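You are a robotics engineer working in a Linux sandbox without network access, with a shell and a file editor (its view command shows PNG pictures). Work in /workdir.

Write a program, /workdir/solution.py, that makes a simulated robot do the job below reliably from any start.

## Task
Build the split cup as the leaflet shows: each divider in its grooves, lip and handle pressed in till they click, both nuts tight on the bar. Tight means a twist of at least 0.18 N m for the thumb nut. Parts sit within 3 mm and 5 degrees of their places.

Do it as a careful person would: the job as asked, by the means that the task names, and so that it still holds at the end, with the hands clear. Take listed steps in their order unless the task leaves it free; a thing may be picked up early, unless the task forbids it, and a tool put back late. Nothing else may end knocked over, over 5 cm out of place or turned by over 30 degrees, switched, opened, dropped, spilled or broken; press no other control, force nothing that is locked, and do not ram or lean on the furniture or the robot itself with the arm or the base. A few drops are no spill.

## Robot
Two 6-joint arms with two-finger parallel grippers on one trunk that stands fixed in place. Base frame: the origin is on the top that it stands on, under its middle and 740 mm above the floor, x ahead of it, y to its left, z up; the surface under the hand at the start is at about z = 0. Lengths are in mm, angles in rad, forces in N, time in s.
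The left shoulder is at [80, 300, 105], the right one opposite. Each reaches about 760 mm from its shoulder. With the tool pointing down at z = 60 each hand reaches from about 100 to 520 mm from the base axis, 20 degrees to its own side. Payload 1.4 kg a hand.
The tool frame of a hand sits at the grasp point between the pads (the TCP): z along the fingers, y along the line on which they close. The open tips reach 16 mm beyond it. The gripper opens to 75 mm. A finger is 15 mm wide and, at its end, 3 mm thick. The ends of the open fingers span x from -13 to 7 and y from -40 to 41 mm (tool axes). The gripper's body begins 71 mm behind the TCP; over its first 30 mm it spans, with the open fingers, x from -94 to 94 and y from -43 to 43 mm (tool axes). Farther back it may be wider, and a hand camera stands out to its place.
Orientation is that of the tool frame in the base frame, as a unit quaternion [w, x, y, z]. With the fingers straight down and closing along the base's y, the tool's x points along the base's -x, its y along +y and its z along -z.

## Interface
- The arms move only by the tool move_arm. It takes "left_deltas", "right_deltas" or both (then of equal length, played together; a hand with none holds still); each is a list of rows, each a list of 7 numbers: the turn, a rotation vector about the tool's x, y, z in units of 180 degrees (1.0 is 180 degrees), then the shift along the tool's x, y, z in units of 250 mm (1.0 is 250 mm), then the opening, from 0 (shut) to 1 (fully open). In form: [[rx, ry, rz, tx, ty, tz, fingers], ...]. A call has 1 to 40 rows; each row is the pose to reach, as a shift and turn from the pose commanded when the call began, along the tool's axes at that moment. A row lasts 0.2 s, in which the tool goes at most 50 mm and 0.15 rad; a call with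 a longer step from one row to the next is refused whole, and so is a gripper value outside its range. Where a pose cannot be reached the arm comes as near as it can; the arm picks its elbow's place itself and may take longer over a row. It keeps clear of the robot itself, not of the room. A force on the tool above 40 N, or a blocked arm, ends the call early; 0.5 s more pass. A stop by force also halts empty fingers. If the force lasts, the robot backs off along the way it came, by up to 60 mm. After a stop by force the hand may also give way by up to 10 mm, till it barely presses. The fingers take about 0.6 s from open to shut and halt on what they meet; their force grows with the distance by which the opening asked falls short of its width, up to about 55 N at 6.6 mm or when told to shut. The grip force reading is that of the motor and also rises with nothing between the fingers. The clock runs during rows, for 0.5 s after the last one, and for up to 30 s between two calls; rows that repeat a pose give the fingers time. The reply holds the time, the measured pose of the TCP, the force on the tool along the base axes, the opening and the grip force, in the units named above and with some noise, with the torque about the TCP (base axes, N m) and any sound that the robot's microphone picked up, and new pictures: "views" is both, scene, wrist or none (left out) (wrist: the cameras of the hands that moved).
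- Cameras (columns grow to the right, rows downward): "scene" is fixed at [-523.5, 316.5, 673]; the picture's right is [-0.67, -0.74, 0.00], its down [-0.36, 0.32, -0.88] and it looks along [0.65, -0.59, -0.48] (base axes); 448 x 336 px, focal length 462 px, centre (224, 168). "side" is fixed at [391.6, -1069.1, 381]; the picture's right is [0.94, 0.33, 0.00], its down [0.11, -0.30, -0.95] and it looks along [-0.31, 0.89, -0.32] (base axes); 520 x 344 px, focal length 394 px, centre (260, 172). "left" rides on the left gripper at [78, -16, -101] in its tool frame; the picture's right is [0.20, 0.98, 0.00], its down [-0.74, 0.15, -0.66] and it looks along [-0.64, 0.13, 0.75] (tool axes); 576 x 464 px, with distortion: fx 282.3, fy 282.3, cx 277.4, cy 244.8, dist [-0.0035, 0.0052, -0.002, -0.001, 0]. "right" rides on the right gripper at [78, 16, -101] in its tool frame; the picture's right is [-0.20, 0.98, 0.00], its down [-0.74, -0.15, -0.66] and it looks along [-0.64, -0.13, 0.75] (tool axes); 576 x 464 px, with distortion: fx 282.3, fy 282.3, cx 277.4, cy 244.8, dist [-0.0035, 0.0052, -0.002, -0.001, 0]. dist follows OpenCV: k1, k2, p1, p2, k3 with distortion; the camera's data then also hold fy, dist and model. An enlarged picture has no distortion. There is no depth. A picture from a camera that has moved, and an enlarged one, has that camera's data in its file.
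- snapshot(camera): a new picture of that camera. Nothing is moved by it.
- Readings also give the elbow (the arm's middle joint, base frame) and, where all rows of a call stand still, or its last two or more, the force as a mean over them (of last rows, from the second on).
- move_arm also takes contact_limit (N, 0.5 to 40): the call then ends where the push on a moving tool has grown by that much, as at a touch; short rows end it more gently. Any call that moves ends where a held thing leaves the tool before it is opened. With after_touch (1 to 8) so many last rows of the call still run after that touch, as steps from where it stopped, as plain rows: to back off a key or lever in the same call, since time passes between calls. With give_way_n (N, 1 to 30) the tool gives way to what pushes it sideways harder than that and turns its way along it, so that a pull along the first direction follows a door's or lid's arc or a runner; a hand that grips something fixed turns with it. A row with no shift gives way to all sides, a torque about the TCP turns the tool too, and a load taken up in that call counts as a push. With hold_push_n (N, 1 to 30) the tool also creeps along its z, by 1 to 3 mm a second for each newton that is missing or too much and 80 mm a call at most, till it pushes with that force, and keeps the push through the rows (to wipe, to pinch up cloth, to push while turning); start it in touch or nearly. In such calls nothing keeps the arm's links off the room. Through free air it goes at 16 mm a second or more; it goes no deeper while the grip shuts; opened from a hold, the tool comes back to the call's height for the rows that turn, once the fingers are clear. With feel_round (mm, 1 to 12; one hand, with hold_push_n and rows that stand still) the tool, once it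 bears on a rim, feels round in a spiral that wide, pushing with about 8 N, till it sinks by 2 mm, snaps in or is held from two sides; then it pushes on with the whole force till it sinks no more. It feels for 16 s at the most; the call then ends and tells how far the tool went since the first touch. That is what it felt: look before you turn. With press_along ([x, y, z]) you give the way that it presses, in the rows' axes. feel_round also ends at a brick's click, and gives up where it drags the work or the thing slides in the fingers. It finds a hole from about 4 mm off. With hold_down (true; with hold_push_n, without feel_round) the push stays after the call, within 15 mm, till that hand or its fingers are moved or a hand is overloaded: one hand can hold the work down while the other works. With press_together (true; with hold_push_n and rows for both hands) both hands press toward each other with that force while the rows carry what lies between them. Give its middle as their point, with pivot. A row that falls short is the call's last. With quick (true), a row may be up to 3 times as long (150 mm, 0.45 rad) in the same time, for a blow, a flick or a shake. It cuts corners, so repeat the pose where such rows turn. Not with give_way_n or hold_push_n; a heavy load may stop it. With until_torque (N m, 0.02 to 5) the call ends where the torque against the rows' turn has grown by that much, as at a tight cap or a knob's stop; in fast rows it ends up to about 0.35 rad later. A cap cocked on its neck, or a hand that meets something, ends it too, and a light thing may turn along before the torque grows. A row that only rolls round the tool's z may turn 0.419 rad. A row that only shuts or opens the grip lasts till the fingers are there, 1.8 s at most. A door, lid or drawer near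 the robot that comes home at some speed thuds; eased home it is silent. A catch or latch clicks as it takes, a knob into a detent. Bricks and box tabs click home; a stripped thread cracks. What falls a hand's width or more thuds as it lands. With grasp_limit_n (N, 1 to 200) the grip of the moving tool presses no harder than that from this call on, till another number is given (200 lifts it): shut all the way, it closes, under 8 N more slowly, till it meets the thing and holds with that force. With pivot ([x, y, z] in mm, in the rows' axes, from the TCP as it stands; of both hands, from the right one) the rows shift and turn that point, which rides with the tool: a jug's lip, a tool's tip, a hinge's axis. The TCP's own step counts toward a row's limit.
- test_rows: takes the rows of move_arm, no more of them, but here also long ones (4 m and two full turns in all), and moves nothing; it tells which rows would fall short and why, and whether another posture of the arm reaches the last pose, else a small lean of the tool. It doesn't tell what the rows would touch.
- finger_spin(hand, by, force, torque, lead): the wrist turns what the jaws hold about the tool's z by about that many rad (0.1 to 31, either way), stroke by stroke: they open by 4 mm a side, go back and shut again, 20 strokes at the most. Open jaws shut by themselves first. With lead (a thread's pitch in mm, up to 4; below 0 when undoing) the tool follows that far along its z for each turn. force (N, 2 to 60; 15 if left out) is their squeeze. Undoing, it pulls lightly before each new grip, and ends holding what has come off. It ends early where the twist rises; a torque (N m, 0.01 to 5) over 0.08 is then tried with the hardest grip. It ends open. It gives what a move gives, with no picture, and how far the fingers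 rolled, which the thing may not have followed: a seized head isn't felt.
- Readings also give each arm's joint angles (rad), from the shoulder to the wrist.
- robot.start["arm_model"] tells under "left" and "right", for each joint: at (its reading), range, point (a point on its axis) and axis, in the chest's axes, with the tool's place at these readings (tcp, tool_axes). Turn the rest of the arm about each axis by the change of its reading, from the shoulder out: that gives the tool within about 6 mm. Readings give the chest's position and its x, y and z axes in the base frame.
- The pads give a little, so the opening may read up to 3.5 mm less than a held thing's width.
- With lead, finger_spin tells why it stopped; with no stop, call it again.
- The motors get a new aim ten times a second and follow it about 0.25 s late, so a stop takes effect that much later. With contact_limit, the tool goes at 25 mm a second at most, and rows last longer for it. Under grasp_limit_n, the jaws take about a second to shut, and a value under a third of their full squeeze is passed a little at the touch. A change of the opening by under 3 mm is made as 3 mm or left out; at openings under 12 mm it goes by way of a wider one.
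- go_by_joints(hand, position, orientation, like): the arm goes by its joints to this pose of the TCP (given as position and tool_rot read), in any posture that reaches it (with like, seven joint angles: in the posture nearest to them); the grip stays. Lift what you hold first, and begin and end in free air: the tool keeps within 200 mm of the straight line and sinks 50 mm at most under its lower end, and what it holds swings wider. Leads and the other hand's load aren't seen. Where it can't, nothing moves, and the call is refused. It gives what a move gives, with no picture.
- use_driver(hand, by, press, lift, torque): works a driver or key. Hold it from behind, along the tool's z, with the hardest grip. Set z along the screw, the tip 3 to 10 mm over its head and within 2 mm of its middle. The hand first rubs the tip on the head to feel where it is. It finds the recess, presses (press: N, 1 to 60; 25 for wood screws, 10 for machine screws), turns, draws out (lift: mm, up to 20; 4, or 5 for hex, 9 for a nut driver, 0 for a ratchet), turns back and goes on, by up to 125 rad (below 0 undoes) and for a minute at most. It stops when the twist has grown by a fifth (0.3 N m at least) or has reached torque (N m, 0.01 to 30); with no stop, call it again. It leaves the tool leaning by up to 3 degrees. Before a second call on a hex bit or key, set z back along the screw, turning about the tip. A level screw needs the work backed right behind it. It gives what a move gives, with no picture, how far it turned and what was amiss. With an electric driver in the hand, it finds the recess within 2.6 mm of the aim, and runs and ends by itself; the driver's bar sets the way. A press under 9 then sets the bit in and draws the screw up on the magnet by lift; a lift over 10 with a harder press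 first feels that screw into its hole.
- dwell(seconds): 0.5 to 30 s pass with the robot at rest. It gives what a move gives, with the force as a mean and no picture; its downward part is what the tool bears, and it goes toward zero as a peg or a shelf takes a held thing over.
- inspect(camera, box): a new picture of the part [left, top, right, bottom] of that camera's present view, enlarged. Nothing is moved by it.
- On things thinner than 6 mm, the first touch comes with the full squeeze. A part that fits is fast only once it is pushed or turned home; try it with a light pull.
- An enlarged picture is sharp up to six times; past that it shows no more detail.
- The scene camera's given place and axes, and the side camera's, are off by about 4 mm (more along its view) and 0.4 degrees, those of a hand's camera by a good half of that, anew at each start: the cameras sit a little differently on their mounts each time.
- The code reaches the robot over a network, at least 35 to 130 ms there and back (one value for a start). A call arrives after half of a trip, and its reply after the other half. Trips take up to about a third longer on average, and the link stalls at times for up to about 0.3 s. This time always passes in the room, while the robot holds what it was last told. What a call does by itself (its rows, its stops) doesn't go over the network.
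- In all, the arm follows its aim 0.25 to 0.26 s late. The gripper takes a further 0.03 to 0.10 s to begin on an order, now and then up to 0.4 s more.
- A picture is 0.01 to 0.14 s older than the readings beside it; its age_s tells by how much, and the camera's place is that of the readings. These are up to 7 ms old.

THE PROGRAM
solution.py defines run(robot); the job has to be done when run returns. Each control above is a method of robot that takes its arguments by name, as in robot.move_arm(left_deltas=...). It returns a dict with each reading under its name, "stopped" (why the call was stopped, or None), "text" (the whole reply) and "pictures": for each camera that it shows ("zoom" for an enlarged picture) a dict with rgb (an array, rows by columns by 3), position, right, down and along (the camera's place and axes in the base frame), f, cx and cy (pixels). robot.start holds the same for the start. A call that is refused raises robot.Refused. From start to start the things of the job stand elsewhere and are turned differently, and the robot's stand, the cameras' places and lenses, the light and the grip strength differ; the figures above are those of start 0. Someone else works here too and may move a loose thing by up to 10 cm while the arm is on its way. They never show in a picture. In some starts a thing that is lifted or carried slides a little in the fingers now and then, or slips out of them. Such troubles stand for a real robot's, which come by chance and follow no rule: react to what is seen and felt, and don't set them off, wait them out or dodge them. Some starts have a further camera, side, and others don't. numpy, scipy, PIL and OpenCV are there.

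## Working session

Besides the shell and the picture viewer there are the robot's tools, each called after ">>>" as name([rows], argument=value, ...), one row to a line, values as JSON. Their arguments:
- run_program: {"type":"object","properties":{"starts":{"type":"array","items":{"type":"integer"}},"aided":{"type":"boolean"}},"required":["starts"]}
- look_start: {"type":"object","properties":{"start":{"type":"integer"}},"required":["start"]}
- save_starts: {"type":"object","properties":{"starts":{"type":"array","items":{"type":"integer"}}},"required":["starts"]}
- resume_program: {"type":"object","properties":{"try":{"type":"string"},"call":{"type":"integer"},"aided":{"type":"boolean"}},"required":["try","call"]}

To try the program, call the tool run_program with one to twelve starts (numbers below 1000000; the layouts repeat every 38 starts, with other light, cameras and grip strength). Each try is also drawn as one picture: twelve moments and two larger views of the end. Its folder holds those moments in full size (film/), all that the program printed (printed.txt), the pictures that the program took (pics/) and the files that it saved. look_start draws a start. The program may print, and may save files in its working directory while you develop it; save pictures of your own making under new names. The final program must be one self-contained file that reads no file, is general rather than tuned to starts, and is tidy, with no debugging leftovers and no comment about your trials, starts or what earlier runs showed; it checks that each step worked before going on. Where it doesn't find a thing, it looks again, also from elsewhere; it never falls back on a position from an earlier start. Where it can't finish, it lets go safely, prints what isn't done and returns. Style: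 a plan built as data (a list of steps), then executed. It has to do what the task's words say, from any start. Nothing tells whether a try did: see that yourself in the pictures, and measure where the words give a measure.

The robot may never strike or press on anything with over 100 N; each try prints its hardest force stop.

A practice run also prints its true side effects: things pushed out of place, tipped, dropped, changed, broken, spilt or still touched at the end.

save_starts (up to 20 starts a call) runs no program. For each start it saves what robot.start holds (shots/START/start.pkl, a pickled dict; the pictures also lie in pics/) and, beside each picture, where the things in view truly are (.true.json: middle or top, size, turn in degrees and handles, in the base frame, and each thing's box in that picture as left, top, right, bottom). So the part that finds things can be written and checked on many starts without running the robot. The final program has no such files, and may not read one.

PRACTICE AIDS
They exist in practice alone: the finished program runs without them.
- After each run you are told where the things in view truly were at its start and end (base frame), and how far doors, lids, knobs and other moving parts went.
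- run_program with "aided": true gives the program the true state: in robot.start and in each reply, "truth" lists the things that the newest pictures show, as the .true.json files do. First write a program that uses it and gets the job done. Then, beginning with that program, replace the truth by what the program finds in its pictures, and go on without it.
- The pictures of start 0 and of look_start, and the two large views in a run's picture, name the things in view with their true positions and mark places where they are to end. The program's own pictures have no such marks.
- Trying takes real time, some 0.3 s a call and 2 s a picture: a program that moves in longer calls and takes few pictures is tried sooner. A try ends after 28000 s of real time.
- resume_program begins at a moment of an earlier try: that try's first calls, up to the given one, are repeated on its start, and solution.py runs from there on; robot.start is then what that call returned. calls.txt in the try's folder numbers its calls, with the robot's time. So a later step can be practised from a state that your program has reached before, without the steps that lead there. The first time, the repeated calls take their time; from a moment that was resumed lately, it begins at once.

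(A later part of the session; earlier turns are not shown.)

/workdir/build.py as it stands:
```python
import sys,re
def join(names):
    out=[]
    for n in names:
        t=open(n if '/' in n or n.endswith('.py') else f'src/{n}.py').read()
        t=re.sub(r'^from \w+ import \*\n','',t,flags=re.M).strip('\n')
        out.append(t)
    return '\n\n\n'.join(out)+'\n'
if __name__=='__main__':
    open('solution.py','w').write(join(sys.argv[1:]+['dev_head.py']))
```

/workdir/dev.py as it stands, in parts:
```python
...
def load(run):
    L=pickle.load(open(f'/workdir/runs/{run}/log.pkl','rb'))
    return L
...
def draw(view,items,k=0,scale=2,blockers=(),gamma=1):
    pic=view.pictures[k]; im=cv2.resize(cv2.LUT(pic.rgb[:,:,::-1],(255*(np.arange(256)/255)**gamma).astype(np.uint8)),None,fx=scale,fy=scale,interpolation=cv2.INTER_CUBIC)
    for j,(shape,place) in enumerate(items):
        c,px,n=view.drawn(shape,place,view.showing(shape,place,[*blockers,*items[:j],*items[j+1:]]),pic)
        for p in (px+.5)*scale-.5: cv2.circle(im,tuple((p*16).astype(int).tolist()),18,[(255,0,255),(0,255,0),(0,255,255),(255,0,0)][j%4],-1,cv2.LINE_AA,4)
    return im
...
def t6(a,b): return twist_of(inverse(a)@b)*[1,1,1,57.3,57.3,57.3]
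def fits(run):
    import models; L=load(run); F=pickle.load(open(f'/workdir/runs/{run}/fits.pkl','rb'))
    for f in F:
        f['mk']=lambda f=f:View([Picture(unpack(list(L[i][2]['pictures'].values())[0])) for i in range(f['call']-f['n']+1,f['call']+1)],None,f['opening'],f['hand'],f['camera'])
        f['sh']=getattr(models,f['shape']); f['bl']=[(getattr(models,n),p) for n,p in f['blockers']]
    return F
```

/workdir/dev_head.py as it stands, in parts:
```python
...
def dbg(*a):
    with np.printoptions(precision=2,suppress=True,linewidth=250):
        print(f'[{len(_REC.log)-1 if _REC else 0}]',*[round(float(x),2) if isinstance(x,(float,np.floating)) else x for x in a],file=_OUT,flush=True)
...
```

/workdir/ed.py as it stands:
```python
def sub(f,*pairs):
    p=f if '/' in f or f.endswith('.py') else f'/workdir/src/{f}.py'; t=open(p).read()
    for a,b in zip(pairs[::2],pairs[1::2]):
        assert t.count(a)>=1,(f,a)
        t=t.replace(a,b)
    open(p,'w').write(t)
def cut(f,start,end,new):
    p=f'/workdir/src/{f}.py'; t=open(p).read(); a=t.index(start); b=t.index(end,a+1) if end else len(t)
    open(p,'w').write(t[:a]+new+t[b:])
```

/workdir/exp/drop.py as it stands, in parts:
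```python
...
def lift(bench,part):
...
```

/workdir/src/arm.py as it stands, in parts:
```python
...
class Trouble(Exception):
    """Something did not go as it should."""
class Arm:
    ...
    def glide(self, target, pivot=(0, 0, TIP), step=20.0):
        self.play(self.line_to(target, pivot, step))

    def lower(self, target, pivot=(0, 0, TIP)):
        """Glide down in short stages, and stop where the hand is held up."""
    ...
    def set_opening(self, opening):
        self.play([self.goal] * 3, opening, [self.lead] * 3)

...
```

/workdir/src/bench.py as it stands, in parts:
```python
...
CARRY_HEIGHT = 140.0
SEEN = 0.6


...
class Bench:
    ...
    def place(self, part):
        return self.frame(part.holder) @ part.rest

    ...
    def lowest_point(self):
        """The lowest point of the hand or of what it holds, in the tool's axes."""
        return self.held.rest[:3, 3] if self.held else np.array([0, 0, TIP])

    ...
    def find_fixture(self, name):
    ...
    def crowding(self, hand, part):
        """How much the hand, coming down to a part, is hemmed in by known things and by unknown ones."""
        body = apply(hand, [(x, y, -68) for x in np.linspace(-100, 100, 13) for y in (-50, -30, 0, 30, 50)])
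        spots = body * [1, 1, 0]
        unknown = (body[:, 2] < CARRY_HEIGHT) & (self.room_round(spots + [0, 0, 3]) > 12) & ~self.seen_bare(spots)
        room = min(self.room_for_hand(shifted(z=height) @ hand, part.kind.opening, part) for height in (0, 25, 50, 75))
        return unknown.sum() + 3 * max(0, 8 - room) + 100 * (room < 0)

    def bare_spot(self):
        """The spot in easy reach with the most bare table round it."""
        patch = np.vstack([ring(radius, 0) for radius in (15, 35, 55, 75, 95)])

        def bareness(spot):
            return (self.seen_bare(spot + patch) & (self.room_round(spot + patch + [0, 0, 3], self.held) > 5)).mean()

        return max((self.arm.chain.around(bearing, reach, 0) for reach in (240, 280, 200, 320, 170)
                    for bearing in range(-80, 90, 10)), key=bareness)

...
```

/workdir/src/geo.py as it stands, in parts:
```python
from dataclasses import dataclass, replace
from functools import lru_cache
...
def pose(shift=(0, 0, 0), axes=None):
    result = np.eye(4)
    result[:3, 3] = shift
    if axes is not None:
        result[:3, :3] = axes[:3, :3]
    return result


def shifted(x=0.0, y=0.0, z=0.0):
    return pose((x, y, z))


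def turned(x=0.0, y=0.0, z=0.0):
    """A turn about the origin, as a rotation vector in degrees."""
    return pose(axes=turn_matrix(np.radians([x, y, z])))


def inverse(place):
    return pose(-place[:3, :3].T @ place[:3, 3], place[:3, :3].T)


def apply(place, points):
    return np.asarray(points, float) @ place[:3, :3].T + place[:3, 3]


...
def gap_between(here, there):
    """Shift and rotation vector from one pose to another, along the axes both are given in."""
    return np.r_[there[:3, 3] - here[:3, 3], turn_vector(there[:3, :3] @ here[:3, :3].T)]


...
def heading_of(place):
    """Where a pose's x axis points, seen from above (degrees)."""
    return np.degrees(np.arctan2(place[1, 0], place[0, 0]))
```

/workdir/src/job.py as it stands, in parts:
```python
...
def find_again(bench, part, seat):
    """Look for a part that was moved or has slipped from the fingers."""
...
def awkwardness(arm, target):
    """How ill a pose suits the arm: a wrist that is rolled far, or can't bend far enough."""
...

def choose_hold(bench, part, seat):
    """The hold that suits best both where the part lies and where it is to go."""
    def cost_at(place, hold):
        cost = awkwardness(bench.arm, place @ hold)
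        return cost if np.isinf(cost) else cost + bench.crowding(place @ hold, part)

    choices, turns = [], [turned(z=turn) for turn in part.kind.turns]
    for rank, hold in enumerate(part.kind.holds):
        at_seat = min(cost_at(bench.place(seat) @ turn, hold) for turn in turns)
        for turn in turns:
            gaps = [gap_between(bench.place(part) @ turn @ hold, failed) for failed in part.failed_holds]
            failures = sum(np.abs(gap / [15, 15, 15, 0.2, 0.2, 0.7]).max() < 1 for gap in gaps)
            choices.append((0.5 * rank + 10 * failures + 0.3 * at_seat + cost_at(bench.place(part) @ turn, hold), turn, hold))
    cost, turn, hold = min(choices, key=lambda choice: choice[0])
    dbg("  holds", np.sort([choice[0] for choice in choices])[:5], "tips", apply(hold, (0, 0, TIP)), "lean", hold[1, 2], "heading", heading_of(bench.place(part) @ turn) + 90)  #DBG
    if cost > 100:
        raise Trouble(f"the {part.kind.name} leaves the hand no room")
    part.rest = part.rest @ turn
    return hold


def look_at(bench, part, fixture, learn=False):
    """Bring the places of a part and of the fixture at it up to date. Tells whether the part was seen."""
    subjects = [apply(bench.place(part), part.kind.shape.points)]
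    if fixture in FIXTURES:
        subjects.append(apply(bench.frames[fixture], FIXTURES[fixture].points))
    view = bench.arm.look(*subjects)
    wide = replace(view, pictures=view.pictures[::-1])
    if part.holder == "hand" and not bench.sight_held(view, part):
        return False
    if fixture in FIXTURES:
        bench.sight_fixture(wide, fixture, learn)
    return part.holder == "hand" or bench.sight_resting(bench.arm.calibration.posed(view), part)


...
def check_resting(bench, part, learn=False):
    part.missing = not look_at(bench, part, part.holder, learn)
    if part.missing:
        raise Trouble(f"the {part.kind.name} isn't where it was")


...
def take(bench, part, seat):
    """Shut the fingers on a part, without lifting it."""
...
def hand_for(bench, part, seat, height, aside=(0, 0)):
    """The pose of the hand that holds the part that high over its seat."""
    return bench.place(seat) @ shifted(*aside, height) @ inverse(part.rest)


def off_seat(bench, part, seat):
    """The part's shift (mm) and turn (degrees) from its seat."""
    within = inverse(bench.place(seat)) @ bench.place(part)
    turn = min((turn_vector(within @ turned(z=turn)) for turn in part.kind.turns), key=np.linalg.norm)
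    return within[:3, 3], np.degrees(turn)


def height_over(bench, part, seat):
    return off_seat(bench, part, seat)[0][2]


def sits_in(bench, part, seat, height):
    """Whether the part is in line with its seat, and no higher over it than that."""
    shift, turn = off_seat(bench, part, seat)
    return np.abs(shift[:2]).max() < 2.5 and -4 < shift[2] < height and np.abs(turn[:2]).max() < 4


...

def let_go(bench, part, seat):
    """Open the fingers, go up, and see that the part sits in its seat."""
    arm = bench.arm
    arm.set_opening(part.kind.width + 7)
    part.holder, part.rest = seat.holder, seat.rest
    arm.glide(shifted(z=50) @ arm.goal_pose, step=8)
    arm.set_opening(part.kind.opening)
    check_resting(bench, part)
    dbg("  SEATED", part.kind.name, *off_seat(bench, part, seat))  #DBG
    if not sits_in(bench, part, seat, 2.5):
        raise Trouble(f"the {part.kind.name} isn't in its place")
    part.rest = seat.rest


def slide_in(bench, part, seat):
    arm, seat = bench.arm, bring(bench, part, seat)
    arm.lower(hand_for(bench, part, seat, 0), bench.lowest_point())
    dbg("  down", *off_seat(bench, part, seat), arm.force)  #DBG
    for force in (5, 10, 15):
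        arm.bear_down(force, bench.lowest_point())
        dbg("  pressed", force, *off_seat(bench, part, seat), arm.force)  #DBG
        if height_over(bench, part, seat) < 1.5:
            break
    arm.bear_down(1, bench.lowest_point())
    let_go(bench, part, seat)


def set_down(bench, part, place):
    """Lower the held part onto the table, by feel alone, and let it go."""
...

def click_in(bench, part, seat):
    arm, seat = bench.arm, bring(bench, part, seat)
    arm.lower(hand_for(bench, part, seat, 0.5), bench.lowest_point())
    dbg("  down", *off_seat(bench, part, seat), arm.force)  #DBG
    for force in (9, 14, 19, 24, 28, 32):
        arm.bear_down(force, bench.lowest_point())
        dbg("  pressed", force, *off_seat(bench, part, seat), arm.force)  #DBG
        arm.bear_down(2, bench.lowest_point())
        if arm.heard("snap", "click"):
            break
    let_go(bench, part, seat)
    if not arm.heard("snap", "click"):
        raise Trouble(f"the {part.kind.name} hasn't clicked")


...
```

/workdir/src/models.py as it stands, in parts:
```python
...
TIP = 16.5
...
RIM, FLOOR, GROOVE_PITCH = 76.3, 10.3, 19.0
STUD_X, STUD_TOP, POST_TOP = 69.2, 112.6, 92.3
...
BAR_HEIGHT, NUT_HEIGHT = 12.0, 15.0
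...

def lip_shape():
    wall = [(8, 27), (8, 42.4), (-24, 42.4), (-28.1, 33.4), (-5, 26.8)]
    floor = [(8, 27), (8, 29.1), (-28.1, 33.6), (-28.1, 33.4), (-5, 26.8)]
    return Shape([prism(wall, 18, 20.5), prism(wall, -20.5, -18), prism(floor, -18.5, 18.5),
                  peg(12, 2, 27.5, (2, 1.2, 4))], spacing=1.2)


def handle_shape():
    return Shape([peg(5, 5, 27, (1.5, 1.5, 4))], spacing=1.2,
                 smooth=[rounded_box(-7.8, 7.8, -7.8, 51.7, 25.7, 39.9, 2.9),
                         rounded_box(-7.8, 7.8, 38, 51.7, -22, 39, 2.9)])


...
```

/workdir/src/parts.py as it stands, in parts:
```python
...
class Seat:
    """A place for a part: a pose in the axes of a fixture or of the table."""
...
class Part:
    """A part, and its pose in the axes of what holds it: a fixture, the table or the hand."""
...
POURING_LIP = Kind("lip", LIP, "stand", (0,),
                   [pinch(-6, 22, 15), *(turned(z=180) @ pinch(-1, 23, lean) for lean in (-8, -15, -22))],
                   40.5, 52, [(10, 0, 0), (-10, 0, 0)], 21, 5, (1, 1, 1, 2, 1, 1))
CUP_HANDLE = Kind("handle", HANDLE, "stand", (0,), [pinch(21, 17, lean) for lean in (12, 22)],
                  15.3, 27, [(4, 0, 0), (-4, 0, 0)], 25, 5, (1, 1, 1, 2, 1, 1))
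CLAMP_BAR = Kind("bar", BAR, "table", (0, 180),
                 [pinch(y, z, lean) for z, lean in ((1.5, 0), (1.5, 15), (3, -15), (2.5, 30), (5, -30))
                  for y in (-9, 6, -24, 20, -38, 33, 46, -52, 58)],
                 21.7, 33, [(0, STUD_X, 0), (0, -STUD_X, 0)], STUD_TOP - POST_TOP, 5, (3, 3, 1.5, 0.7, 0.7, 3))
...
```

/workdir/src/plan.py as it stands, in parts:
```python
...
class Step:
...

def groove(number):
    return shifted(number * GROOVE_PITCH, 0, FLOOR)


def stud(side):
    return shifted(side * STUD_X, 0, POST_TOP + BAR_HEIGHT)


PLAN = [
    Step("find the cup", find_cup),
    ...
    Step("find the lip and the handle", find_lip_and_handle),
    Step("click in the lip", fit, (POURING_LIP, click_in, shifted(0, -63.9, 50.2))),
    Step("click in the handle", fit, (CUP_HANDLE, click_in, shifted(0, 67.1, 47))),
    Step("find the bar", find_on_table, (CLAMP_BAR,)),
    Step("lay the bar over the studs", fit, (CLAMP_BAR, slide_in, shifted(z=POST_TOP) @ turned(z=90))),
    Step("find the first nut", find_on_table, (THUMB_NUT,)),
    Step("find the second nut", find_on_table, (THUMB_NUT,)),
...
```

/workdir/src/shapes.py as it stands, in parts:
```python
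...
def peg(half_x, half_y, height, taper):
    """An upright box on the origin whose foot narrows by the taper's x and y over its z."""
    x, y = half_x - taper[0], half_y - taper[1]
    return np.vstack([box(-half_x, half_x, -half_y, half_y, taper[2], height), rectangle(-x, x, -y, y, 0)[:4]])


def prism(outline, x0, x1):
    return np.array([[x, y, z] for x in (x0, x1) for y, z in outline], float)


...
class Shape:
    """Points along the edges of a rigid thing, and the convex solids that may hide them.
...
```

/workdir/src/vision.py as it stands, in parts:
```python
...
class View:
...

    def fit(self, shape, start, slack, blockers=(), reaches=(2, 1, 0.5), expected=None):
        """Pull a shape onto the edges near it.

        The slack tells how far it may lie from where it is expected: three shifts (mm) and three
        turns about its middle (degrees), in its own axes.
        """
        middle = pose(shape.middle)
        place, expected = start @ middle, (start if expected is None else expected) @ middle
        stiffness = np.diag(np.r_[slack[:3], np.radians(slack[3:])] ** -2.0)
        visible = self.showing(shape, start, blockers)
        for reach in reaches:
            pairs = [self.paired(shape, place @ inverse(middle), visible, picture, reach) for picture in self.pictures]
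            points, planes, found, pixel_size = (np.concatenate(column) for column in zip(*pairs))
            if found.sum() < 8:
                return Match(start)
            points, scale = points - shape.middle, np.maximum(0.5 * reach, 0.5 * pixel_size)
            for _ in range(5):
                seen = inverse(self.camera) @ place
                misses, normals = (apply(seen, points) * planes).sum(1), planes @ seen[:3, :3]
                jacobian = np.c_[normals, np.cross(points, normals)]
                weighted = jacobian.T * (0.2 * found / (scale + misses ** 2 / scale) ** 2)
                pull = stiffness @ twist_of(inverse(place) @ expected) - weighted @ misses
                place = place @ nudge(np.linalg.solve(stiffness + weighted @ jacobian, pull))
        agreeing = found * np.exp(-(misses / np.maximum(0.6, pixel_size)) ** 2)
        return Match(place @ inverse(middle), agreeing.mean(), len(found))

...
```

View /workdir/pics/a.png

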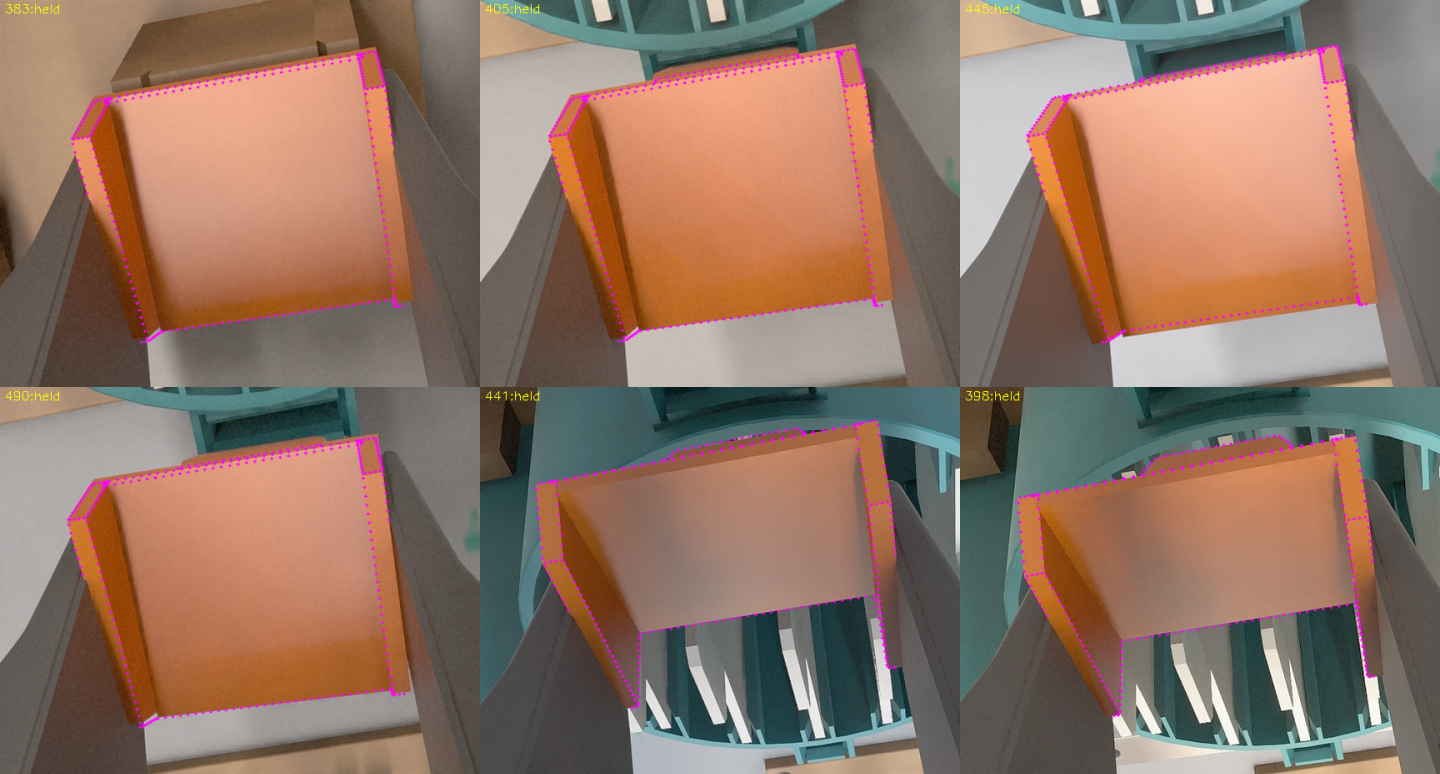

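```bash
cd /workdir && cat > t_lip.py <<'E'
from dev import *
from models import *
from multiprocessing import Pool
def mk(p):
    a,b,c,d,e,f,g,h,i,j,k=p
    wall=[(a,b),(a,c),(d,c),(e,f),(g,b)]
    floor=[(a,b),(a,h),(e+(d-e)*i/(c-f),f+i),(e,f),(g,b)]
    return Shape([prism(wall,j,k),prism(wall,-k,-j),prism(floor,-j-.5,j+.5),peg(12,2,27.5,(2,1.2,4))],spacing=1.2)
V=[]
for run in '025_start97 026_start135 027_start21 026_start37 025_start28 025_start22 026_start33'.split():
    F=[f for f in fits(run) if f['shape']=='LIP']
    for f in [F[0],F[1],F[-2],F[-1]]: V.append((f['mk'](),f['after'],f['bl'],f['fn']))
def ev(p,show=False):
    s=mk(p); M=[v.fit(s,e,(1,1.5,1.5,1.5,1,1),bl,(1,.5,.3)) for v,e,bl,fn in V]
    if show:
        for m,v in zip(M,V): print(v[3],'%.2f'%m.quality,t6(v[1],m.place),t6(v[1],v[0].fit(s,v[1],(.2,8,12,8,1,.15),v[2],(2,1,.5,.3)).place) if 'held' in v[3] else '')
    return np.mean([m.quality for m in M])
p=np.array([8,27,42.4,-24,-28.1,33.4,-5,29.1,.8,18,20.5]); best=ev(p); print(best)
with Pool(2) as P:
  for st in (.5,.3,.15):
    for rep in range(2):
      for i in (4,5,8,3,0,1,2,7,9,10):
        Q=[p+s*st*np.eye(11)[i] for s in (1,-1)]; r=P.map(ev,Q)
        if max(r)>best: best=max(r); p=Q[int(np.argmax(r))]
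      print(st,best,p,flush=True)
ev(p,True)
s=mk(p); cv2.imwrite('pics/a.png',np.hstack([draw(v,[(s,v.fit(s,e,(1,1.5,1.5,1.5,1,1),bl,(1,.5,.3)).place)],0,1.3,bl,.6) for v,e,bl,_ in (V[2],V[14])]))
E
time python t_lip.py
```

```text
0.8382359218954943
0.5 0.8904818750050668 [  8.   27.   42.4 -24.  -28.6  33.9  -5.   28.6   1.3  18.   20.5]
0.5 0.8910060722822648 [  8.   27.5  42.4 -24.  -28.6  33.9  -5.   28.6   1.3  18.   20.5]
0.3 0.8910060722822648 [  8.   27.5  42.4 -24.  -28.6  33.9  -5.   28.6   1.3  18.   20.5]
0.3 0.8910060722822648 [  8.   27.5  42.4 -24.  -28.6  33.9  -5.   28.6   1.3  18.   20.5]
0.15 0.8910175741635445 [  8.    27.5   42.4  -24.   -28.6   33.9   -5.    28.6    1.3   18.    20.65]
0.15 0.8946076301487216 [  8.    27.65  42.4  -24.15 -28.75  33.75  -5.    28.6    1.3   18.    20.65]
sight_resting 0.86 [ 0.1   0.61 -0.84  1.1  -0.34 -0.02] 
sight_held 0.90 [ 0.13  0.92 -0.53  1.26 -0.35  0.11] [ 0.1   0.98 -0.52  1.38 -0.3   0.03]
sight_held 0.82 [ 0.2   1.35 -0.19  1.87 -0.38  0.14] [ 0.16 -1.83 -2.76 -2.94 -0.36 -0.04]
sight_resting 0.83 [-0.13 -0.9  -0.75 -0.96  0.13 -0.06] 
sight_resting 0.85 [ 0.11 -0.62 -0.74 -0.58 -0.33  0.09] 
sight_held 0.89 [ 0.06 -0.61 -0.09 -0.75 -0.15  0.07] [ 0.02 -0.65 -0.12 -0.8  -0.09  0.02]
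sight_held 0.80 [ 0.12 -0.13  0.02 -0.02 -0.22  0.09] [ 0.08 -0.14 -0.   -0.02 -0.16  0.04]
sight_resting 0.85 [-0.17 -0.87 -0.79 -0.88  0.16 -0.08] 
sight_resting 0.87 [-0.17  0.51 -0.74  0.89  0.04  0.2 ] 
sight_held 0.90 [-0.09  0.81 -0.6   1.1   0.12  0.16] [-0.15  0.88 -0.6   1.25  0.22  0.04]
sight_held 0.85 [ 0.25 -0.47  0.06 -0.66 -0.37  0.2 ] [ 0.13 -0.49  0.01 -0.65 -0.19  0.07]
sight_resting 0.84 [-0.2  -0.87 -0.77 -0.9   0.25 -0.06] 
sight_resting 0.94 [ 0.03  1.03 -0.47  0.36  0.1   0.05] 
sight_held 0.95 [ 0.1   0.91 -0.09  0.4  -0.06 -0.  ] [ 0.09  0.92 -0.09  0.41 -0.05  0.  ]
sight_held 0.91 [-0.    0.23 -0.08 -0.25  0.04 -0.04] [-0.01  0.23 -0.08 -0.26  0.05 -0.02]
sight_resting 0.92 [-0.05  0.85 -0.53  0.16  0.18  0.02] 
sight_resting 0.93 [ 0.08  0.99 -0.49  0.3   0.03 -0.  ] 
sight_held 0.96 [ 0.12  0.88 -0.1   0.36 -0.08  0.02] [ 0.11  0.88 -0.09  0.37 -0.08  0.01]
sight_held 0.90 [-0.05  0.26 -0.05 -0.19  0.11 -0.04] [-0.06  0.26 -0.05 -0.19  0.11 -0.02]
sight_resting 0.90 [ 0.03  0.89 -0.54  0.18  0.07  0.01] 
sight_resting 0.93 [ 0.23  1.03 -0.48  0.32 -0.16 -0.11] 
sight_held 0.96 [ 0.05  0.83 -0.04  0.38 -0.03  0.05] [ 0.06  0.84 -0.04  0.39 -0.04  0.02]
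sight_held 0.90 [ 0.01  0.26 -0.03 -0.18  0.03 -0.04] [ 0.    0.26 -0.04 -0.17  0.03 -0.02]
sight_resting 0.90 [-0.    0.9  -0.47  0.22  0.1   0.03] 
sight_resting 0.93 [ 0.06  1.08 -0.49  0.36  0.07  0.04] 
sight_resting 0.93 [ 0.05  1.11 -0.49  0.38  0.08  0.05] 
sight_held 0.91 [-0.02  0.23 -0.08 -0.25  0.08 -0.07] [-0.02  0.23 -0.09 -0.25  0.08 -0.04]
sight_resting 0.91 [-0.    0.94 -0.5   0.23  0.09  0.03] 
real	0m15.738s
user	0m27.819s
sys	0m0.534s
```

View /workdir/pics/a.png

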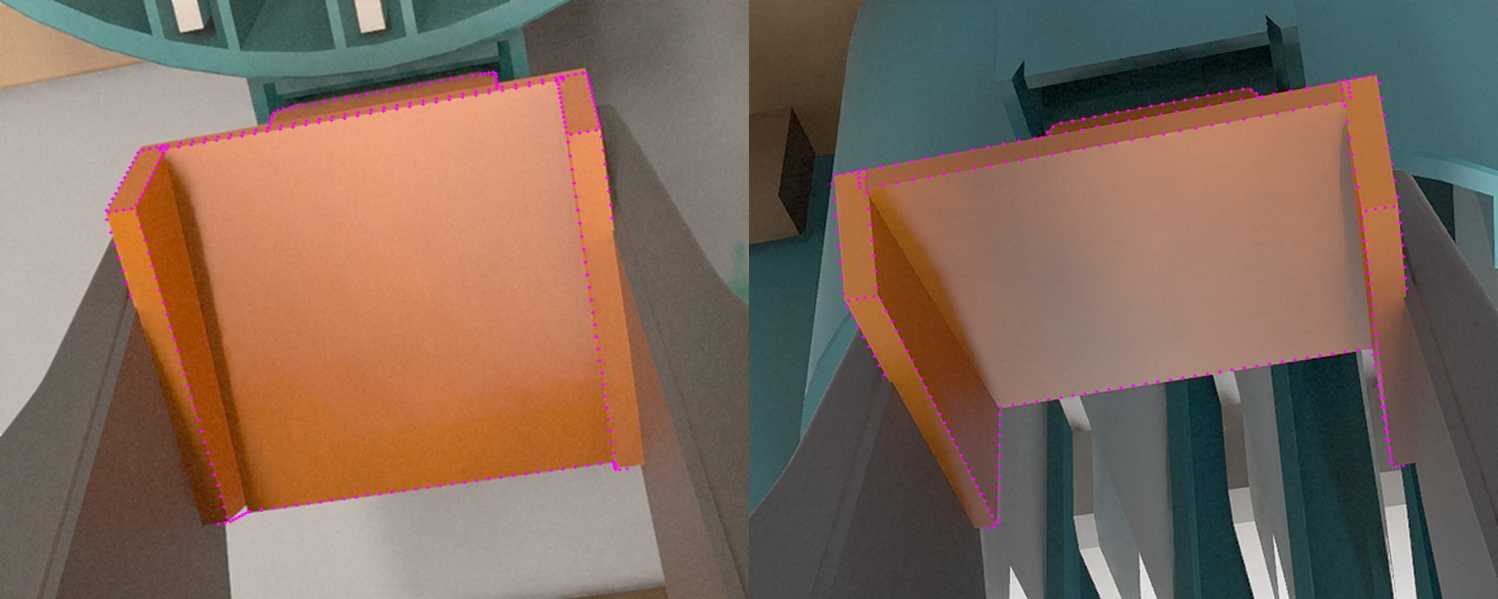

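```bash
cd /workdir && python - <<'E'
import json,glob
for f in glob.glob('shots/*/pics/*.true.json')[:4]:
    d=json.load(open(f)); d=d if isinstance(d,list) else d.get('things',d)
    print([ (t['size'],t['foot_top_z']) for t in d if 'lip' in t['name']])
E
sed -i 's/(1,1.5,1.5,1.5,1,1),bl,(1,.5,.3)) for v/(.5,.15,.15,.2,1,1),bl,(1,.5,.3)) for v/; s/for i in (4,5,8,3,0,1,2,7,9,10)/for i in (4,5,8,3,0,1,2,7,9)/; s/p=np.array(\[8,27,42.4,-24,-28.1,33.4,-5,29.1,.8,18,20.5\])/p=np.array([7.9,27.3,42.4,-24,-28.4,33.6,-5,28.8,1.3,17.9,20.5])/; s/for st in (.5,.3,.15)/for st in (.4,.2,.1)/' t_lip.py; python t_lip.py
```

```text
[([36.0, 41.0, 42.0], [17.0, 61.0])]
[([36.0, 41.0, 42.0], [17.0, 61.0])]
[([36.0, 41.0, 42.0], [17.0, 61.0])]
[([36.0, 41.0, 42.0], [17.0, 61.0])]
0.8740788212712168
0.4 0.8777154851509948 [  8.3  26.9  42.4 -24.4 -28.4  33.6  -5.   28.8   1.3  17.9  20.5]
0.4 0.8822269975752206 [  8.3  26.9  42.4 -24.  -28.4  33.6  -5.   28.8   1.3  17.9  20.5]
0.2 0.8866367020935683 [  8.3  26.9  42.4 -23.8 -28.4  33.8  -5.   28.8   1.3  17.9  20.5]
0.2 0.8871985440741127 [  8.3  26.9  42.4 -23.6 -28.4  33.8  -5.   28.8   1.3  17.9  20.5]
0.1 0.8897003111820788 [  8.3  26.9  42.4 -23.6 -28.3  33.9  -5.   28.8   1.2  17.9  20.5]
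0.1 0.8897003111820788 [  8.3  26.9  42.4 -23.6 -28.3  33.9  -5.   28.8   1.2  17.9  20.5]
sight_resting 0.83 [ 0.29  0.18 -0.05  0.12 -0.48  0.1 ] 
sight_held 0.90 [ 0.34  0.27 -0.11  0.08 -0.54  0.2 ] [ 0.13  1.16  0.24  1.62 -0.15  0.03]
sight_held 0.78 [ 0.34  0.26 -0.09  0.1  -0.53  0.28] [ 0.02 -1.55 -1.97 -2.34 -0.05 -0.01]
sight_resting 0.83 [-0.01 -0.34  0.2  -0.1   0.03 -0.04] 
sight_resting 0.85 [ 0.19 -0.29  0.21 -0.07 -0.28  0.05] 
sight_held 0.90 [-0.04 -0.26  0.2   0.01  0.11 -0.04] [ 0.12 -0.51  0.55 -0.55 -0.07  0.03]
sight_held 0.80 [-0.03 -0.25  0.29  0.01  0.1  -0.02] [ 0.11 -0.17  0.56  0.03 -0.06  0.04]
sight_resting 0.83 [-0.01 -0.34  0.21 -0.1   0.02 -0.03] 
sight_resting 0.85 [ 0.05  0.14  0.01  0.08 -0.15  0.3 ] 
sight_held 0.90 [ 0.18  0.26 -0.11  0.08 -0.15  0.32] [-0.16  1.07  0.21  1.49  0.45  0.05]
sight_held 0.86 [ 0.21 -0.34  0.34 -0.14 -0.22  0.04] [ 0.16 -0.56  0.65 -0.68 -0.1   0.08]
sight_resting 0.84 [-0.05 -0.35  0.21 -0.1   0.09 -0.02] 
sight_resting 0.93 [ 0.11 -0.06  0.04  0.09 -0.12 -0.06] 
sight_held 0.95 [ 0.16 -0.01  0.08  0.16 -0.21 -0.09] [ 0.03 -0.21  0.27  0.23 -0.09 -0.01]
sight_held 0.91 [ 0.12 -0.07  0.06  0.1  -0.11 -0.14] [-0.03 -0.28  0.32  0.12 -0.01 -0.04]
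sight_resting 0.92 [ 0.08 -0.11  0.04  0.01 -0.1  -0.04] 
sight_resting 0.94 [ 0.17 -0.07  0.03  0.07 -0.2  -0.09] 
sight_held 0.96 [ 0.22 -0.01  0.06  0.14 -0.25 -0.14] [ 0.05 -0.26  0.28  0.19 -0.12 -0.02]
sight_held 0.89 [ 0.15 -0.06  0.04  0.11 -0.13 -0.21] [-0.02 -0.27  0.3   0.14 -0.02 -0.06]
sight_resting 0.91 [ 0.14 -0.1   0.04  0.02 -0.18 -0.06] 
sight_resting 0.93 [ 0.19 -0.06  0.05  0.09 -0.24 -0.14] 
sight_held 0.95 [ 0.13 -0.02  0.08  0.15 -0.21 -0.05] [-0.01 -0.3   0.33  0.24 -0.08  0.02]
sight_held 0.89 [ 0.16 -0.02  0.04  0.15 -0.15 -0.28] [-0.04 -0.28  0.3   0.22 -0.02 -0.03]
sight_resting 0.91 [ 0.08 -0.11  0.06  0.04 -0.11 -0.04] 
sight_resting 0.93 [ 0.11 -0.05  0.04  0.11 -0.13 -0.05] 
sight_resting 0.93 [ 0.13 -0.04  0.04  0.11 -0.14 -0.06] 
sight_held 0.89 [-0.04  0.    0.02  0.14  0.2  -0.01] [-0.05 -0.3   0.32  0.22  0.03 -0.05]
sight_resting 0.91 [ 0.04 -0.1   0.06  0.04 -0.05 -0.01] 
```

```bash
cd /workdir && python - <<'E'
from ed import *
cut('models','def lip_shape','def handle_shape','''def lip_shape():
    underside = [(-28.3, 33.9), (-5, 26.9), (8.3, 26.9)]
    wall, floor = underside + [(8.3, 42.4), (-23.6, 42.4)], underside + [(8.3, 28.8), (-27.65, 35.1)]
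    return Shape([prism(wall, 17.9, 20.5), prism(wall, -20.5, -17.9), prism(floor, -18.4, 18.4),
                  peg(12, 2, 27.5, (2, 1.2, 4))], spacing=1.2)


''')
sub('geo','from dataclasses','from copy import copy\nfrom dataclasses')
cut('job','def choose_hold','def look_at','''def cost_of(bench, hand, part):
    """How ill a pose of the hand at a part suits the arm and the room round it."""
    cost = awkwardness(bench.arm, hand)
    return cost if np.isinf(cost) else cost + bench.crowding(hand, part)


def best_hold(bench, part, seat):
    """The hold that suits best both where the part lies and where it is to go: its cost, the part's turn, and itself."""
    choices, turns = [], [turned(z=turn) for turn in part.kind.turns]
    for rank, hold in enumerate(part.kind.holds):
        at_seat = min(cost_of(bench, bench.place(seat) @ turn @ hold, part) for turn in turns)
        for turn in turns:
            hand = bench.place(part) @ turn @ hold
            gaps = [gap_between(hand, failed) for failed in part.failed_holds]
            failures = sum(np.abs(gap / [15, 15, 15, 0.2, 0.2, 0.7]).max() < 1 for gap in gaps)
            choices.append((0.5 * rank + 10 * failures + 0.3 * at_seat + cost_of(bench, hand, part), turn, hold))
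    cost, turn, hold = min(choices, key=lambda choice: choice[0])  #DBG
    dbg("  holds", np.sort([choice[0] for choice in choices])[:5], "tips", apply(hold, (0, 0, TIP)), "lean", hold[1, 2], "heading", heading_of(bench.place(part) @ turn) + 90)  #DBG
    return min(choices, key=lambda choice: choice[0])


def choose_hold(bench, part, seat):
    cost, turn, hold = best_hold(bench, part, seat)
    if cost > NO_ROOM:
        raise Trouble(f"the {part.kind.name} leaves the hand no room")
    part.rest = part.rest @ turn
    return hold


''')
sub('bench','SEEN = 0.6\n','SEEN = 0.6                      # share of a thing\'s edges that must show\nCRAMPED, NO_ROOM = 18.0, 100.0  # costs of a hold\n','100 * (room < 0)','NO_ROOM * (room < 0)',
 'for radius in (15, 35, 55, 75, 95)','for radius in range(15, 125, 18)')
cut('job','def let_go','def slide_in','''def let_go(bench, part, seat):
    """Open the fingers, go up, and see that the part sits in its seat."""
    arm, height = bench.arm, height_over(bench, part, seat)
    arm.set_opening(part.kind.width + 7)
    part.holder, part.rest = seat.holder, seat.rest @ shifted(z=height * (height > 4))
    arm.glide(shifted(z=50) @ arm.goal_pose, step=8)
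    arm.set_opening(part.kind.opening)
    check_resting(bench, part)
    dbg("  SEATED", part.kind.name, *off_seat(bench, part, seat))  #DBG
    if not sits_in(bench, part, seat, 2.5):
        raise Trouble(f"the {part.kind.name} isn't in its place")
    part.rest = seat.rest


def lower_into(bench, part, seat, height):
    """Lower a started part. One that jams is let go to right itself, since a pull would take its seat along."""
    try:
        bench.arm.lower(hand_for(bench, part, seat, height), bench.lowest_point())
    except Trouble:
        bench.arm.glide(bench.arm.pose, bench.lowest_point(), 4)
        let_go(bench, part, seat)
        raise
    dbg("  down", *off_seat(bench, part, seat), bench.arm.force)  #DBG


''')
sub('job','''    arm.lower(hand_for(bench, part, seat, 0), bench.lowest_point())
    dbg("  down", *off_seat(bench, part, seat), arm.force)  #DBG
''','''    lower_into(bench, part, seat, 0)
''','''    arm.lower(hand_for(bench, part, seat, 0.5), bench.lowest_point())
    dbg("  down", *off_seat(bench, part, seat), arm.force)  #DBG
''','''    lower_into(bench, part, seat, 0.5)
''')
E
grep -n "def find_again" -A14 src/job.py
```

```text
34:def find_again(bench, part, seat):
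35-    """Look for a part that was moved or has slipped from the fingers."""
36-    kind, last_seen = part.kind, bench.place(part)
37-    for guess in (seat, part.source):
38-        if guess and guess.holder != "table" and np.linalg.norm((bench.place(guess) - last_seen)[:2, 3]) < 25:
39-            trial = Part(kind, guess.holder, guess.rest)
40-            hover(bench, trial, choose_hold(bench, trial, seat), 50)
41-            if look_at(bench, trial, trial.holder):
42-                part.holder, part.rest, part.missing = trial.holder, trial.rest, False
43-                return
44-    part.rest, part.holder, part.missing = bench.find_loose(kind, last_seen), "table", False
45-
46-
47-# ---------------------------------------------------------------- taking a part
48-
```

```bash
cd /workdir && python - <<'E'
from ed import *
sub('job','def click_in(','''def move_clear(bench, part, seat, coming):
    """Move a loose part to a bare spot if parts that go on the cup before it would leave the hand no room at it."""
    if part is not bench.held:
        later = copy(bench)
        later.parts = [Part(other.kind, "cup", coming[other.kind]) if other.kind in coming else other
                       for other in bench.parts]
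        cost = best_hold(later, part, seat)[0]
        if cost < CRAMPED or cost < 1.5 * best_hold(bench, part, seat)[0]:
            return
        take(bench, part, seat)
        lift(bench, part)
    spot = pose(bench.bare_spot())
    set_down(bench, part, min((spot @ turned(z=heading) for heading in range(0, 360, 30)),
                              key=lambda place: cost_of(bench, place @ inverse(part.rest), part)))
    check_resting(bench, part)


def click_in(''')
cut('plan','def fit(','def groove','''def next_part(bench, kind, seat):
    """The next part of a kind that is still to be fitted, after looking for whatever has been moved."""
    part = next(part for part in bench.parts if part.kind is kind and not part.fitted)
    for name in sorted(bench.moved):
        bench.find_fixture(name)
    if part.missing:
        find_again(bench, part, seat)
    return part


def keep_in_reach(bench, kind, seat, coming):
    move_clear(bench, next_part(bench, kind, seat), seat, coming)


def fit(bench, kind, method, seat):
    part = next_part(bench, kind, seat)
    method(bench, part, seat)
    part.fitted = True


''')
sub('plan','return shifted(number * GROOVE_PITCH, 0, FLOOR)','return Seat("cup", shifted(number * GROOVE_PITCH, 0, FLOOR))',
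'return shifted(side * STUD_X, 0, POST_TOP + BAR_HEIGHT)','return Seat("cup", shifted(side * STUD_X, 0, POST_TOP + BAR_HEIGHT))',
'PLAN = [','''LIP_SEAT, HANDLE_SEAT = Seat("cup", shifted(0, -63.9, 50.2)), Seat("cup", shifted(0, 67.1, 47))
BAR_SEAT = Seat("cup", shifted(z=POST_TOP) @ turned(z=90))

PLAN = [''',
'click_in, shifted(0, -63.9, 50.2))','click_in, LIP_SEAT)','click_in, shifted(0, 67.1, 47))','click_in, HANDLE_SEAT)',
'slide_in, shifted(z=POST_TOP) @ turned(z=90))','slide_in, BAR_SEAT)',
'    Step("find the bar", find_on_table, (CLAMP_BAR,)),\n','',
'    Step("click in the lip"','''    Step("find the bar", find_on_table, (CLAMP_BAR,)),
    Step("keep the bar in reach", keep_in_reach, (CLAMP_BAR, BAR_SEAT, {POURING_LIP: LIP_SEAT, CUP_HANDLE: HANDLE_SEAT})),
    Step("click in the lip"''')
sub('job','coming[other.kind]) if','coming[other.kind].rest) if')
E
python build.py $(cat LIB) && python -c "import solution" && cat st.py
```

```text
# python st.py NNN : short account of each try of a run
import sys,glob,re
for d in sorted(glob.glob(f'/workdir/runs/{sys.argv[1]}_start*')):
    T=open(d+'/debug.txt').read().splitlines(); print('==',d.split('/')[-1])
    for i,l in enumerate(T):
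        if 'STEP' in l: step=l.split('STEP')[1]
        if 'SLID' in l: print(T[i-1][:150])
        if 'TROUBLE' in l: print('   <',T[i-1][:130]); print(l[:90],'|',step)
        if '>>' in l and 'heard' in l and 'snap' not in l: print(l[:100])
    q={}
    for l in T:
        m=re.match(r'\[\d+\] +(held|resting|fixture) (?:\w+ )?([a-z]+) ([\d.]+)',l)
        if m: q.setdefault(m[1][0]+'.'+m[2][:4],[]).append(float(m[3]))
    print('   minq',' '.join(f'{k}={min(v)}' for k,v in q.items() if min(v)<.75),'| entered',sum('entered' in l for l in T),'| snap at',[T[i+1].split()[2] for i,l in enumerate(T) if 'snap' in l],'| nuts',[(T[i-1].split()[2],re.findall(r'([-\d.]+) *\]',T[i-1])[1]) for i,l in enumerate(T) if 'STEP' in l and 'NUT' in T[i-1]],'twist',max([float(l.split()[3]) for l in T if ' turn ' in l] or [0]))
```

>>> run_program(starts=[173,211,47,58])

```text
start 173: the program ran to its end; ended at 1423 s after 1095 calls; force stops 0; side effects: none; picture: runs/029_start173/film.png
truly, at the start (base frame, mm): narrow divider middle [409.0, -404.0, 47.0], turned -45.0 degrees; medium divider middle [494.0, -319.0, 47.0], turned -45.0 degrees; wide divider middle [467.0, -346.0, 47.0], turned -45.0 degrees; medium divider middle [383.0, -431.0, 47.0], turned -45.0 degrees; narrow divider middle [438.0, -375.0, 47.0], turned -45.0 degrees; clamp bar middle [156.0, -161.0, 6.0], turned -36.0 degrees; thumb nut middle [319.0, -506.0, 8.0], turned -12.0 degrees; thumb nut middle [492.0, -509.0, 8.0], turned -8.0 degrees; cup handle middle [58.0, -84.0, 42.0], turned -45.0 degrees; pouring lip middle [108.0, -36.0, 39.0], turned -45.0 degrees; leaflet middle [409.0, 1.0, 133.0], turned -30.0 degrees; split cup middle [277.0, -213.0, 59.0], turned -45.0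 degrees; scraper middle [571.0, -532.0, 61.0], turned -45.0 degrees
truly, at the end (base frame, mm): narrow divider middle [306.0, -190.0, 51.0], turned -45.0 degrees; medium divider middle [265.0, -230.0, 51.0], turned -45.0 degrees; wide divider middle [279.0, -216.0, 51.0], turned -45.0 degrees; medium divider middle [292.0, -203.0, 51.0], turned -45.0 degrees; narrow divider middle [252.0, -243.0, 51.0], turned -45.0 degrees; clamp bar middle [279.0, -216.0, 99.0], turned -46.0 degrees; thumb nut middle [328.0, -168.0, 112.0], turned 129.0 degrees; thumb nut middle [230.0, -264.0, 112.0], turned -155.0 degrees; cup handle middle [216.0, -152.0, 55.0], turned -46.0 degrees; pouring lip middle [331.0, -269.0, 71.0], turned -46.0 degrees; split cup middle [276.0, -213.0, 59.0], turned -45.0 degrees; leaflet middle [409.0, 1.0, 133.0], turned -30.0 degrees; scraper middle [571.0, -532.0, 61.0], turned -45.0 degrees; scraper middle [614.0, -489.0, 61.0], turned -45.0 degrees
The split cup is built.
cpu 70 calls 1096 pictures 190

start 211: the program ran to its end; ended at 1428 s after 1064 calls; force stops 0; side effects: split bar on the floor; picture: runs/029_start211/film.png
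truly, at the start (base frame, mm): narrow divider middle [409.0, -404.0, 47.0], turned -45.0 degrees; medium divider middle [494.0, -319.0, 47.0], turned -45.0 degrees; wide divider middle [467.0, -346.0, 47.0], turned -45.0 degrees; medium divider middle [383.0, -431.0, 47.0], turned -45.0 degrees; narrow divider middle [438.0, -375.0, 47.0], turned -45.0 degrees; clamp bar middle [156.0, -161.0, 6.0], turned -36.0 degrees; thumb nut middle [319.0, -506.0, 8.0], turned -12.0 degrees; thumb nut middle [492.0, -509.0, 8.0], turned -8.0 degrees; cup handle middle [58.0, -84.0, 42.0], turned -45.0 degrees; pouring lip middle [108.0, -36.0, 39.0], turned -45.0 degrees; leaflet middle [409.0, 1.0, 133.0], turned -30.0 degrees; split cup middle [277.0, -213.0, 59.0], turned -45.0 degrees; scraper middle [571.0, -532.0, 61.0], turned -45.0 degrees
truly, at the end (base frame, mm): narrow divider middle [306.0, -189.0, 51.0], turned -45.0 degrees; medium divider middle [265.0, -229.0, 51.0], turned -45.0 degrees; wide divider middle [278.0, -216.0, 51.0], turned -45.0 degrees; medium divider middle [292.0, -202.0, 51.0], turned -45.0 degrees; narrow divider middle [251.0, -242.0, 51.0], turned -45.0 degrees; clamp bar middle [111.0, -569.0, -734.0], turned -78.0 degrees; thumb nut middle [319.0, -506.0, 8.0], turned -12.0 degrees; thumb nut middle [492.0, -509.0, 8.0], turned -8.0 degrees; cup handle middle [58.0, -84.0, 42.0], turned -45.0 degrees; pouring lip middle [108.0, -36.0, 39.0], turned -45.0 degrees; split cup middle [276.0, -213.0, 59.0], turned -45.0 degrees; leaflet middle [409.0, 1.0, 133.0], turned -30.0 degrees; scraper middle [571.0, -532.0, 61.0], turned -45.0 degrees; scraper middle [614.0, -489.0, 61.0], turned -45.0 degrees
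Trying to keep the bar in reach: the bar isn't where it was.
Trying to keep the bar in reach: the bar isn't to be seen.
Trying to keep the bar in reach: the bar isn't to be seen.
Trying to keep the bar in reach: the bar isn't to be seen.
Trying to keep the bar in reach: the bar isn't to be seen.
Trying to keep the bar in reach: the bar isn't to be seen.
Not done: keep the bar in reach; click in the lip; click in the handle; lay the bar over the studs; find the first nut; find the second nut; screw the first nut tight; screw the second nut tight.
cpu 106 calls 1065 pictures 311

start 47: the program ran to its end; ended at 1356 s after 1075 calls; force stops 0; side effects: none; picture: runs/029_start47/film.png
truly, at the start (base frame, mm): narrow divider middle [254.0, -425.0, 47.0], turned -90.0 degrees; medium divider middle [374.0, -425.0, 47.0], turned -90.0 degrees; wide divider middle [336.0, -425.0, 47.0], turned -90.0 degrees; medium divider middle [216.0, -425.0, 47.0], turned -90.0 degrees; narrow divider middle [294.0, -425.0, 47.0], turned -90.0 degrees; clamp bar middle [188.0, -69.0, 6.0], turned -94.0 degrees; thumb nut middle [203.0, -568.0, 8.0], turned -99.0 degrees; thumb nut middle [338.0, -518.0, 8.0], turned -68.0 degrees; cup handle middle [231.0, 50.0, 42.0], turned -90.0 degrees; pouring lip middle [301.0, 48.0, 39.0], turned -90.0 degrees; scraper middle [278.0, -630.0, 61.0], turned -90.0 degrees; beaker middle [253.0, -730.0, 45.0], turned -90.0 degrees; scraper middle [338.0, -630.0, 61.0], turned -90.0 degrees; paddle middle [363.0, -730.0, 83.0], turned -90.0 degrees; flat stick middle [235.0, 505.0, 109.0], turned 180.0 degrees; drip glass middle [218.0, 505.0, 50.0], turned -90.0 degrees
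truly, at the end (base frame, mm): narrow divider middle [333.0, -201.0, 51.0], turned 90.0 degrees; medium divider middle [276.0, -200.0, 51.0], turned 90.0 degrees; wide divider middle [295.0, -200.0, 51.0], turned 90.0 degrees; medium divider middle [314.0, -200.0, 51.0], turned 90.0 degrees; narrow divider middle [257.0, -199.0, 51.0], turned 90.0 degrees; clamp bar middle [294.0, -200.0, 99.0], turned -91.0 degrees; thumb nut middle [363.0, -200.0, 112.0], turned 155.0 degrees; thumb nut middle [225.0, -199.0, 112.0], turned 75.0 degrees; cup handle middle [295.0, -110.0, 55.0], turned -91.0 degrees; pouring lip middle [294.0, -274.0, 71.0], turned -91.0 degrees; scraper middle [278.0, -630.0, 61.0], turned -90.0 degrees; scraper middle [338.0, -630.0, 61.0], turned -90.0 degrees; flat stick middle [235.0, 505.0, 109.0], turned 180.0 degrees; split cup middle [295.0, -196.0, 59.0], turned -90.0 degrees; drip glass middle [218.0, 505.0, 50.0], turned -90.0 degrees; spout cap middle [153.0, 435.0, 11.0], turned -90.0 degrees
The split cup is built.
cpu 63 calls 1076 pictures 189

start 58: the program ran to its end; ended at 1366 s after 1076 calls; force stops 0; side effects: none; picture: runs/029_start58/film.png
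truly, at the start (base frame, mm): narrow divider middle [254.0, -425.0, 47.0], turned -90.0 degrees; medium divider middle [374.0, -425.0, 47.0], turned -90.0 degrees; wide divider middle [336.0, -425.0, 47.0], turned -90.0 degrees; medium divider middle [216.0, -425.0, 47.0], turned -90.0 degrees; narrow divider middle [294.0, -425.0, 47.0], turned -90.0 degrees; clamp bar middle [319.0, -76.0, 6.0], turned -104.0 degrees; thumb nut middle [181.0, -529.0, 8.0], turned -124.0 degrees; thumb nut middle [175.0, -470.0, 8.0], turned -62.0 degrees; cup handle middle [231.0, 50.0, 42.0], turned -90.0 degrees; pouring lip middle [301.0, 48.0, 39.0], turned -90.0 degrees; scraper middle [274.0, -630.0, 61.0], turned -90.0 degrees; scraper middle [338.0, -630.0, 61.0], turned -90.0 degrees; beaker middle [253.0, -730.0, 45.0], turned -90.0 degrees; paddle middle [363.0, -730.0, 83.0], turned -90.0 degrees; flat stick middle [235.0, 505.0, 109.0], turned 180.0 degrees; drip glass middle [218.0, 505.0, 50.0], turned -90.0 degrees
truly, at the end (base frame, mm): narrow divider middle [333.0, -200.0, 51.0], turned 90.0 degrees; medium divider middle [275.0, -201.0, 51.0], turned 90.0 degrees; wide divider middle [295.0, -200.0, 51.0], turned 90.0 degrees; medium divider middle [314.0, -200.0, 51.0], turned 90.0 degrees; narrow divider middle [256.0, -200.0, 51.0], turned 90.0 degrees; clamp bar middle [294.0, -200.0, 99.0], turned 89.0 degrees; thumb nut middle [363.0, -201.0, 112.0], turned 66.0 degrees; thumb nut middle [225.0, -200.0, 112.0], turned -164.0 degrees; cup handle middle [295.0, -111.0, 55.0], turned -90.0 degrees; pouring lip middle [294.0, -274.0, 71.0], turned -90.0 degrees; scraper middle [274.0, -630.0, 61.0], turned -90.0 degrees; scraper middle [338.0,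 -630.0, 61.0], turned -90.0 degrees; flat stick middle [235.0, 505.0, 109.0], turned 180.0 degrees; split cup middle [294.0, -197.0, 59.0], turned -90.0 degrees; drip glass middle [218.0, 505.0, 50.0], turned -90.0 degrees; spout cap middle [153.0, 435.0, 11.0], turned -90.0 degrees
The split cup is built.
cpu 65 calls 1077 pictures 191
```

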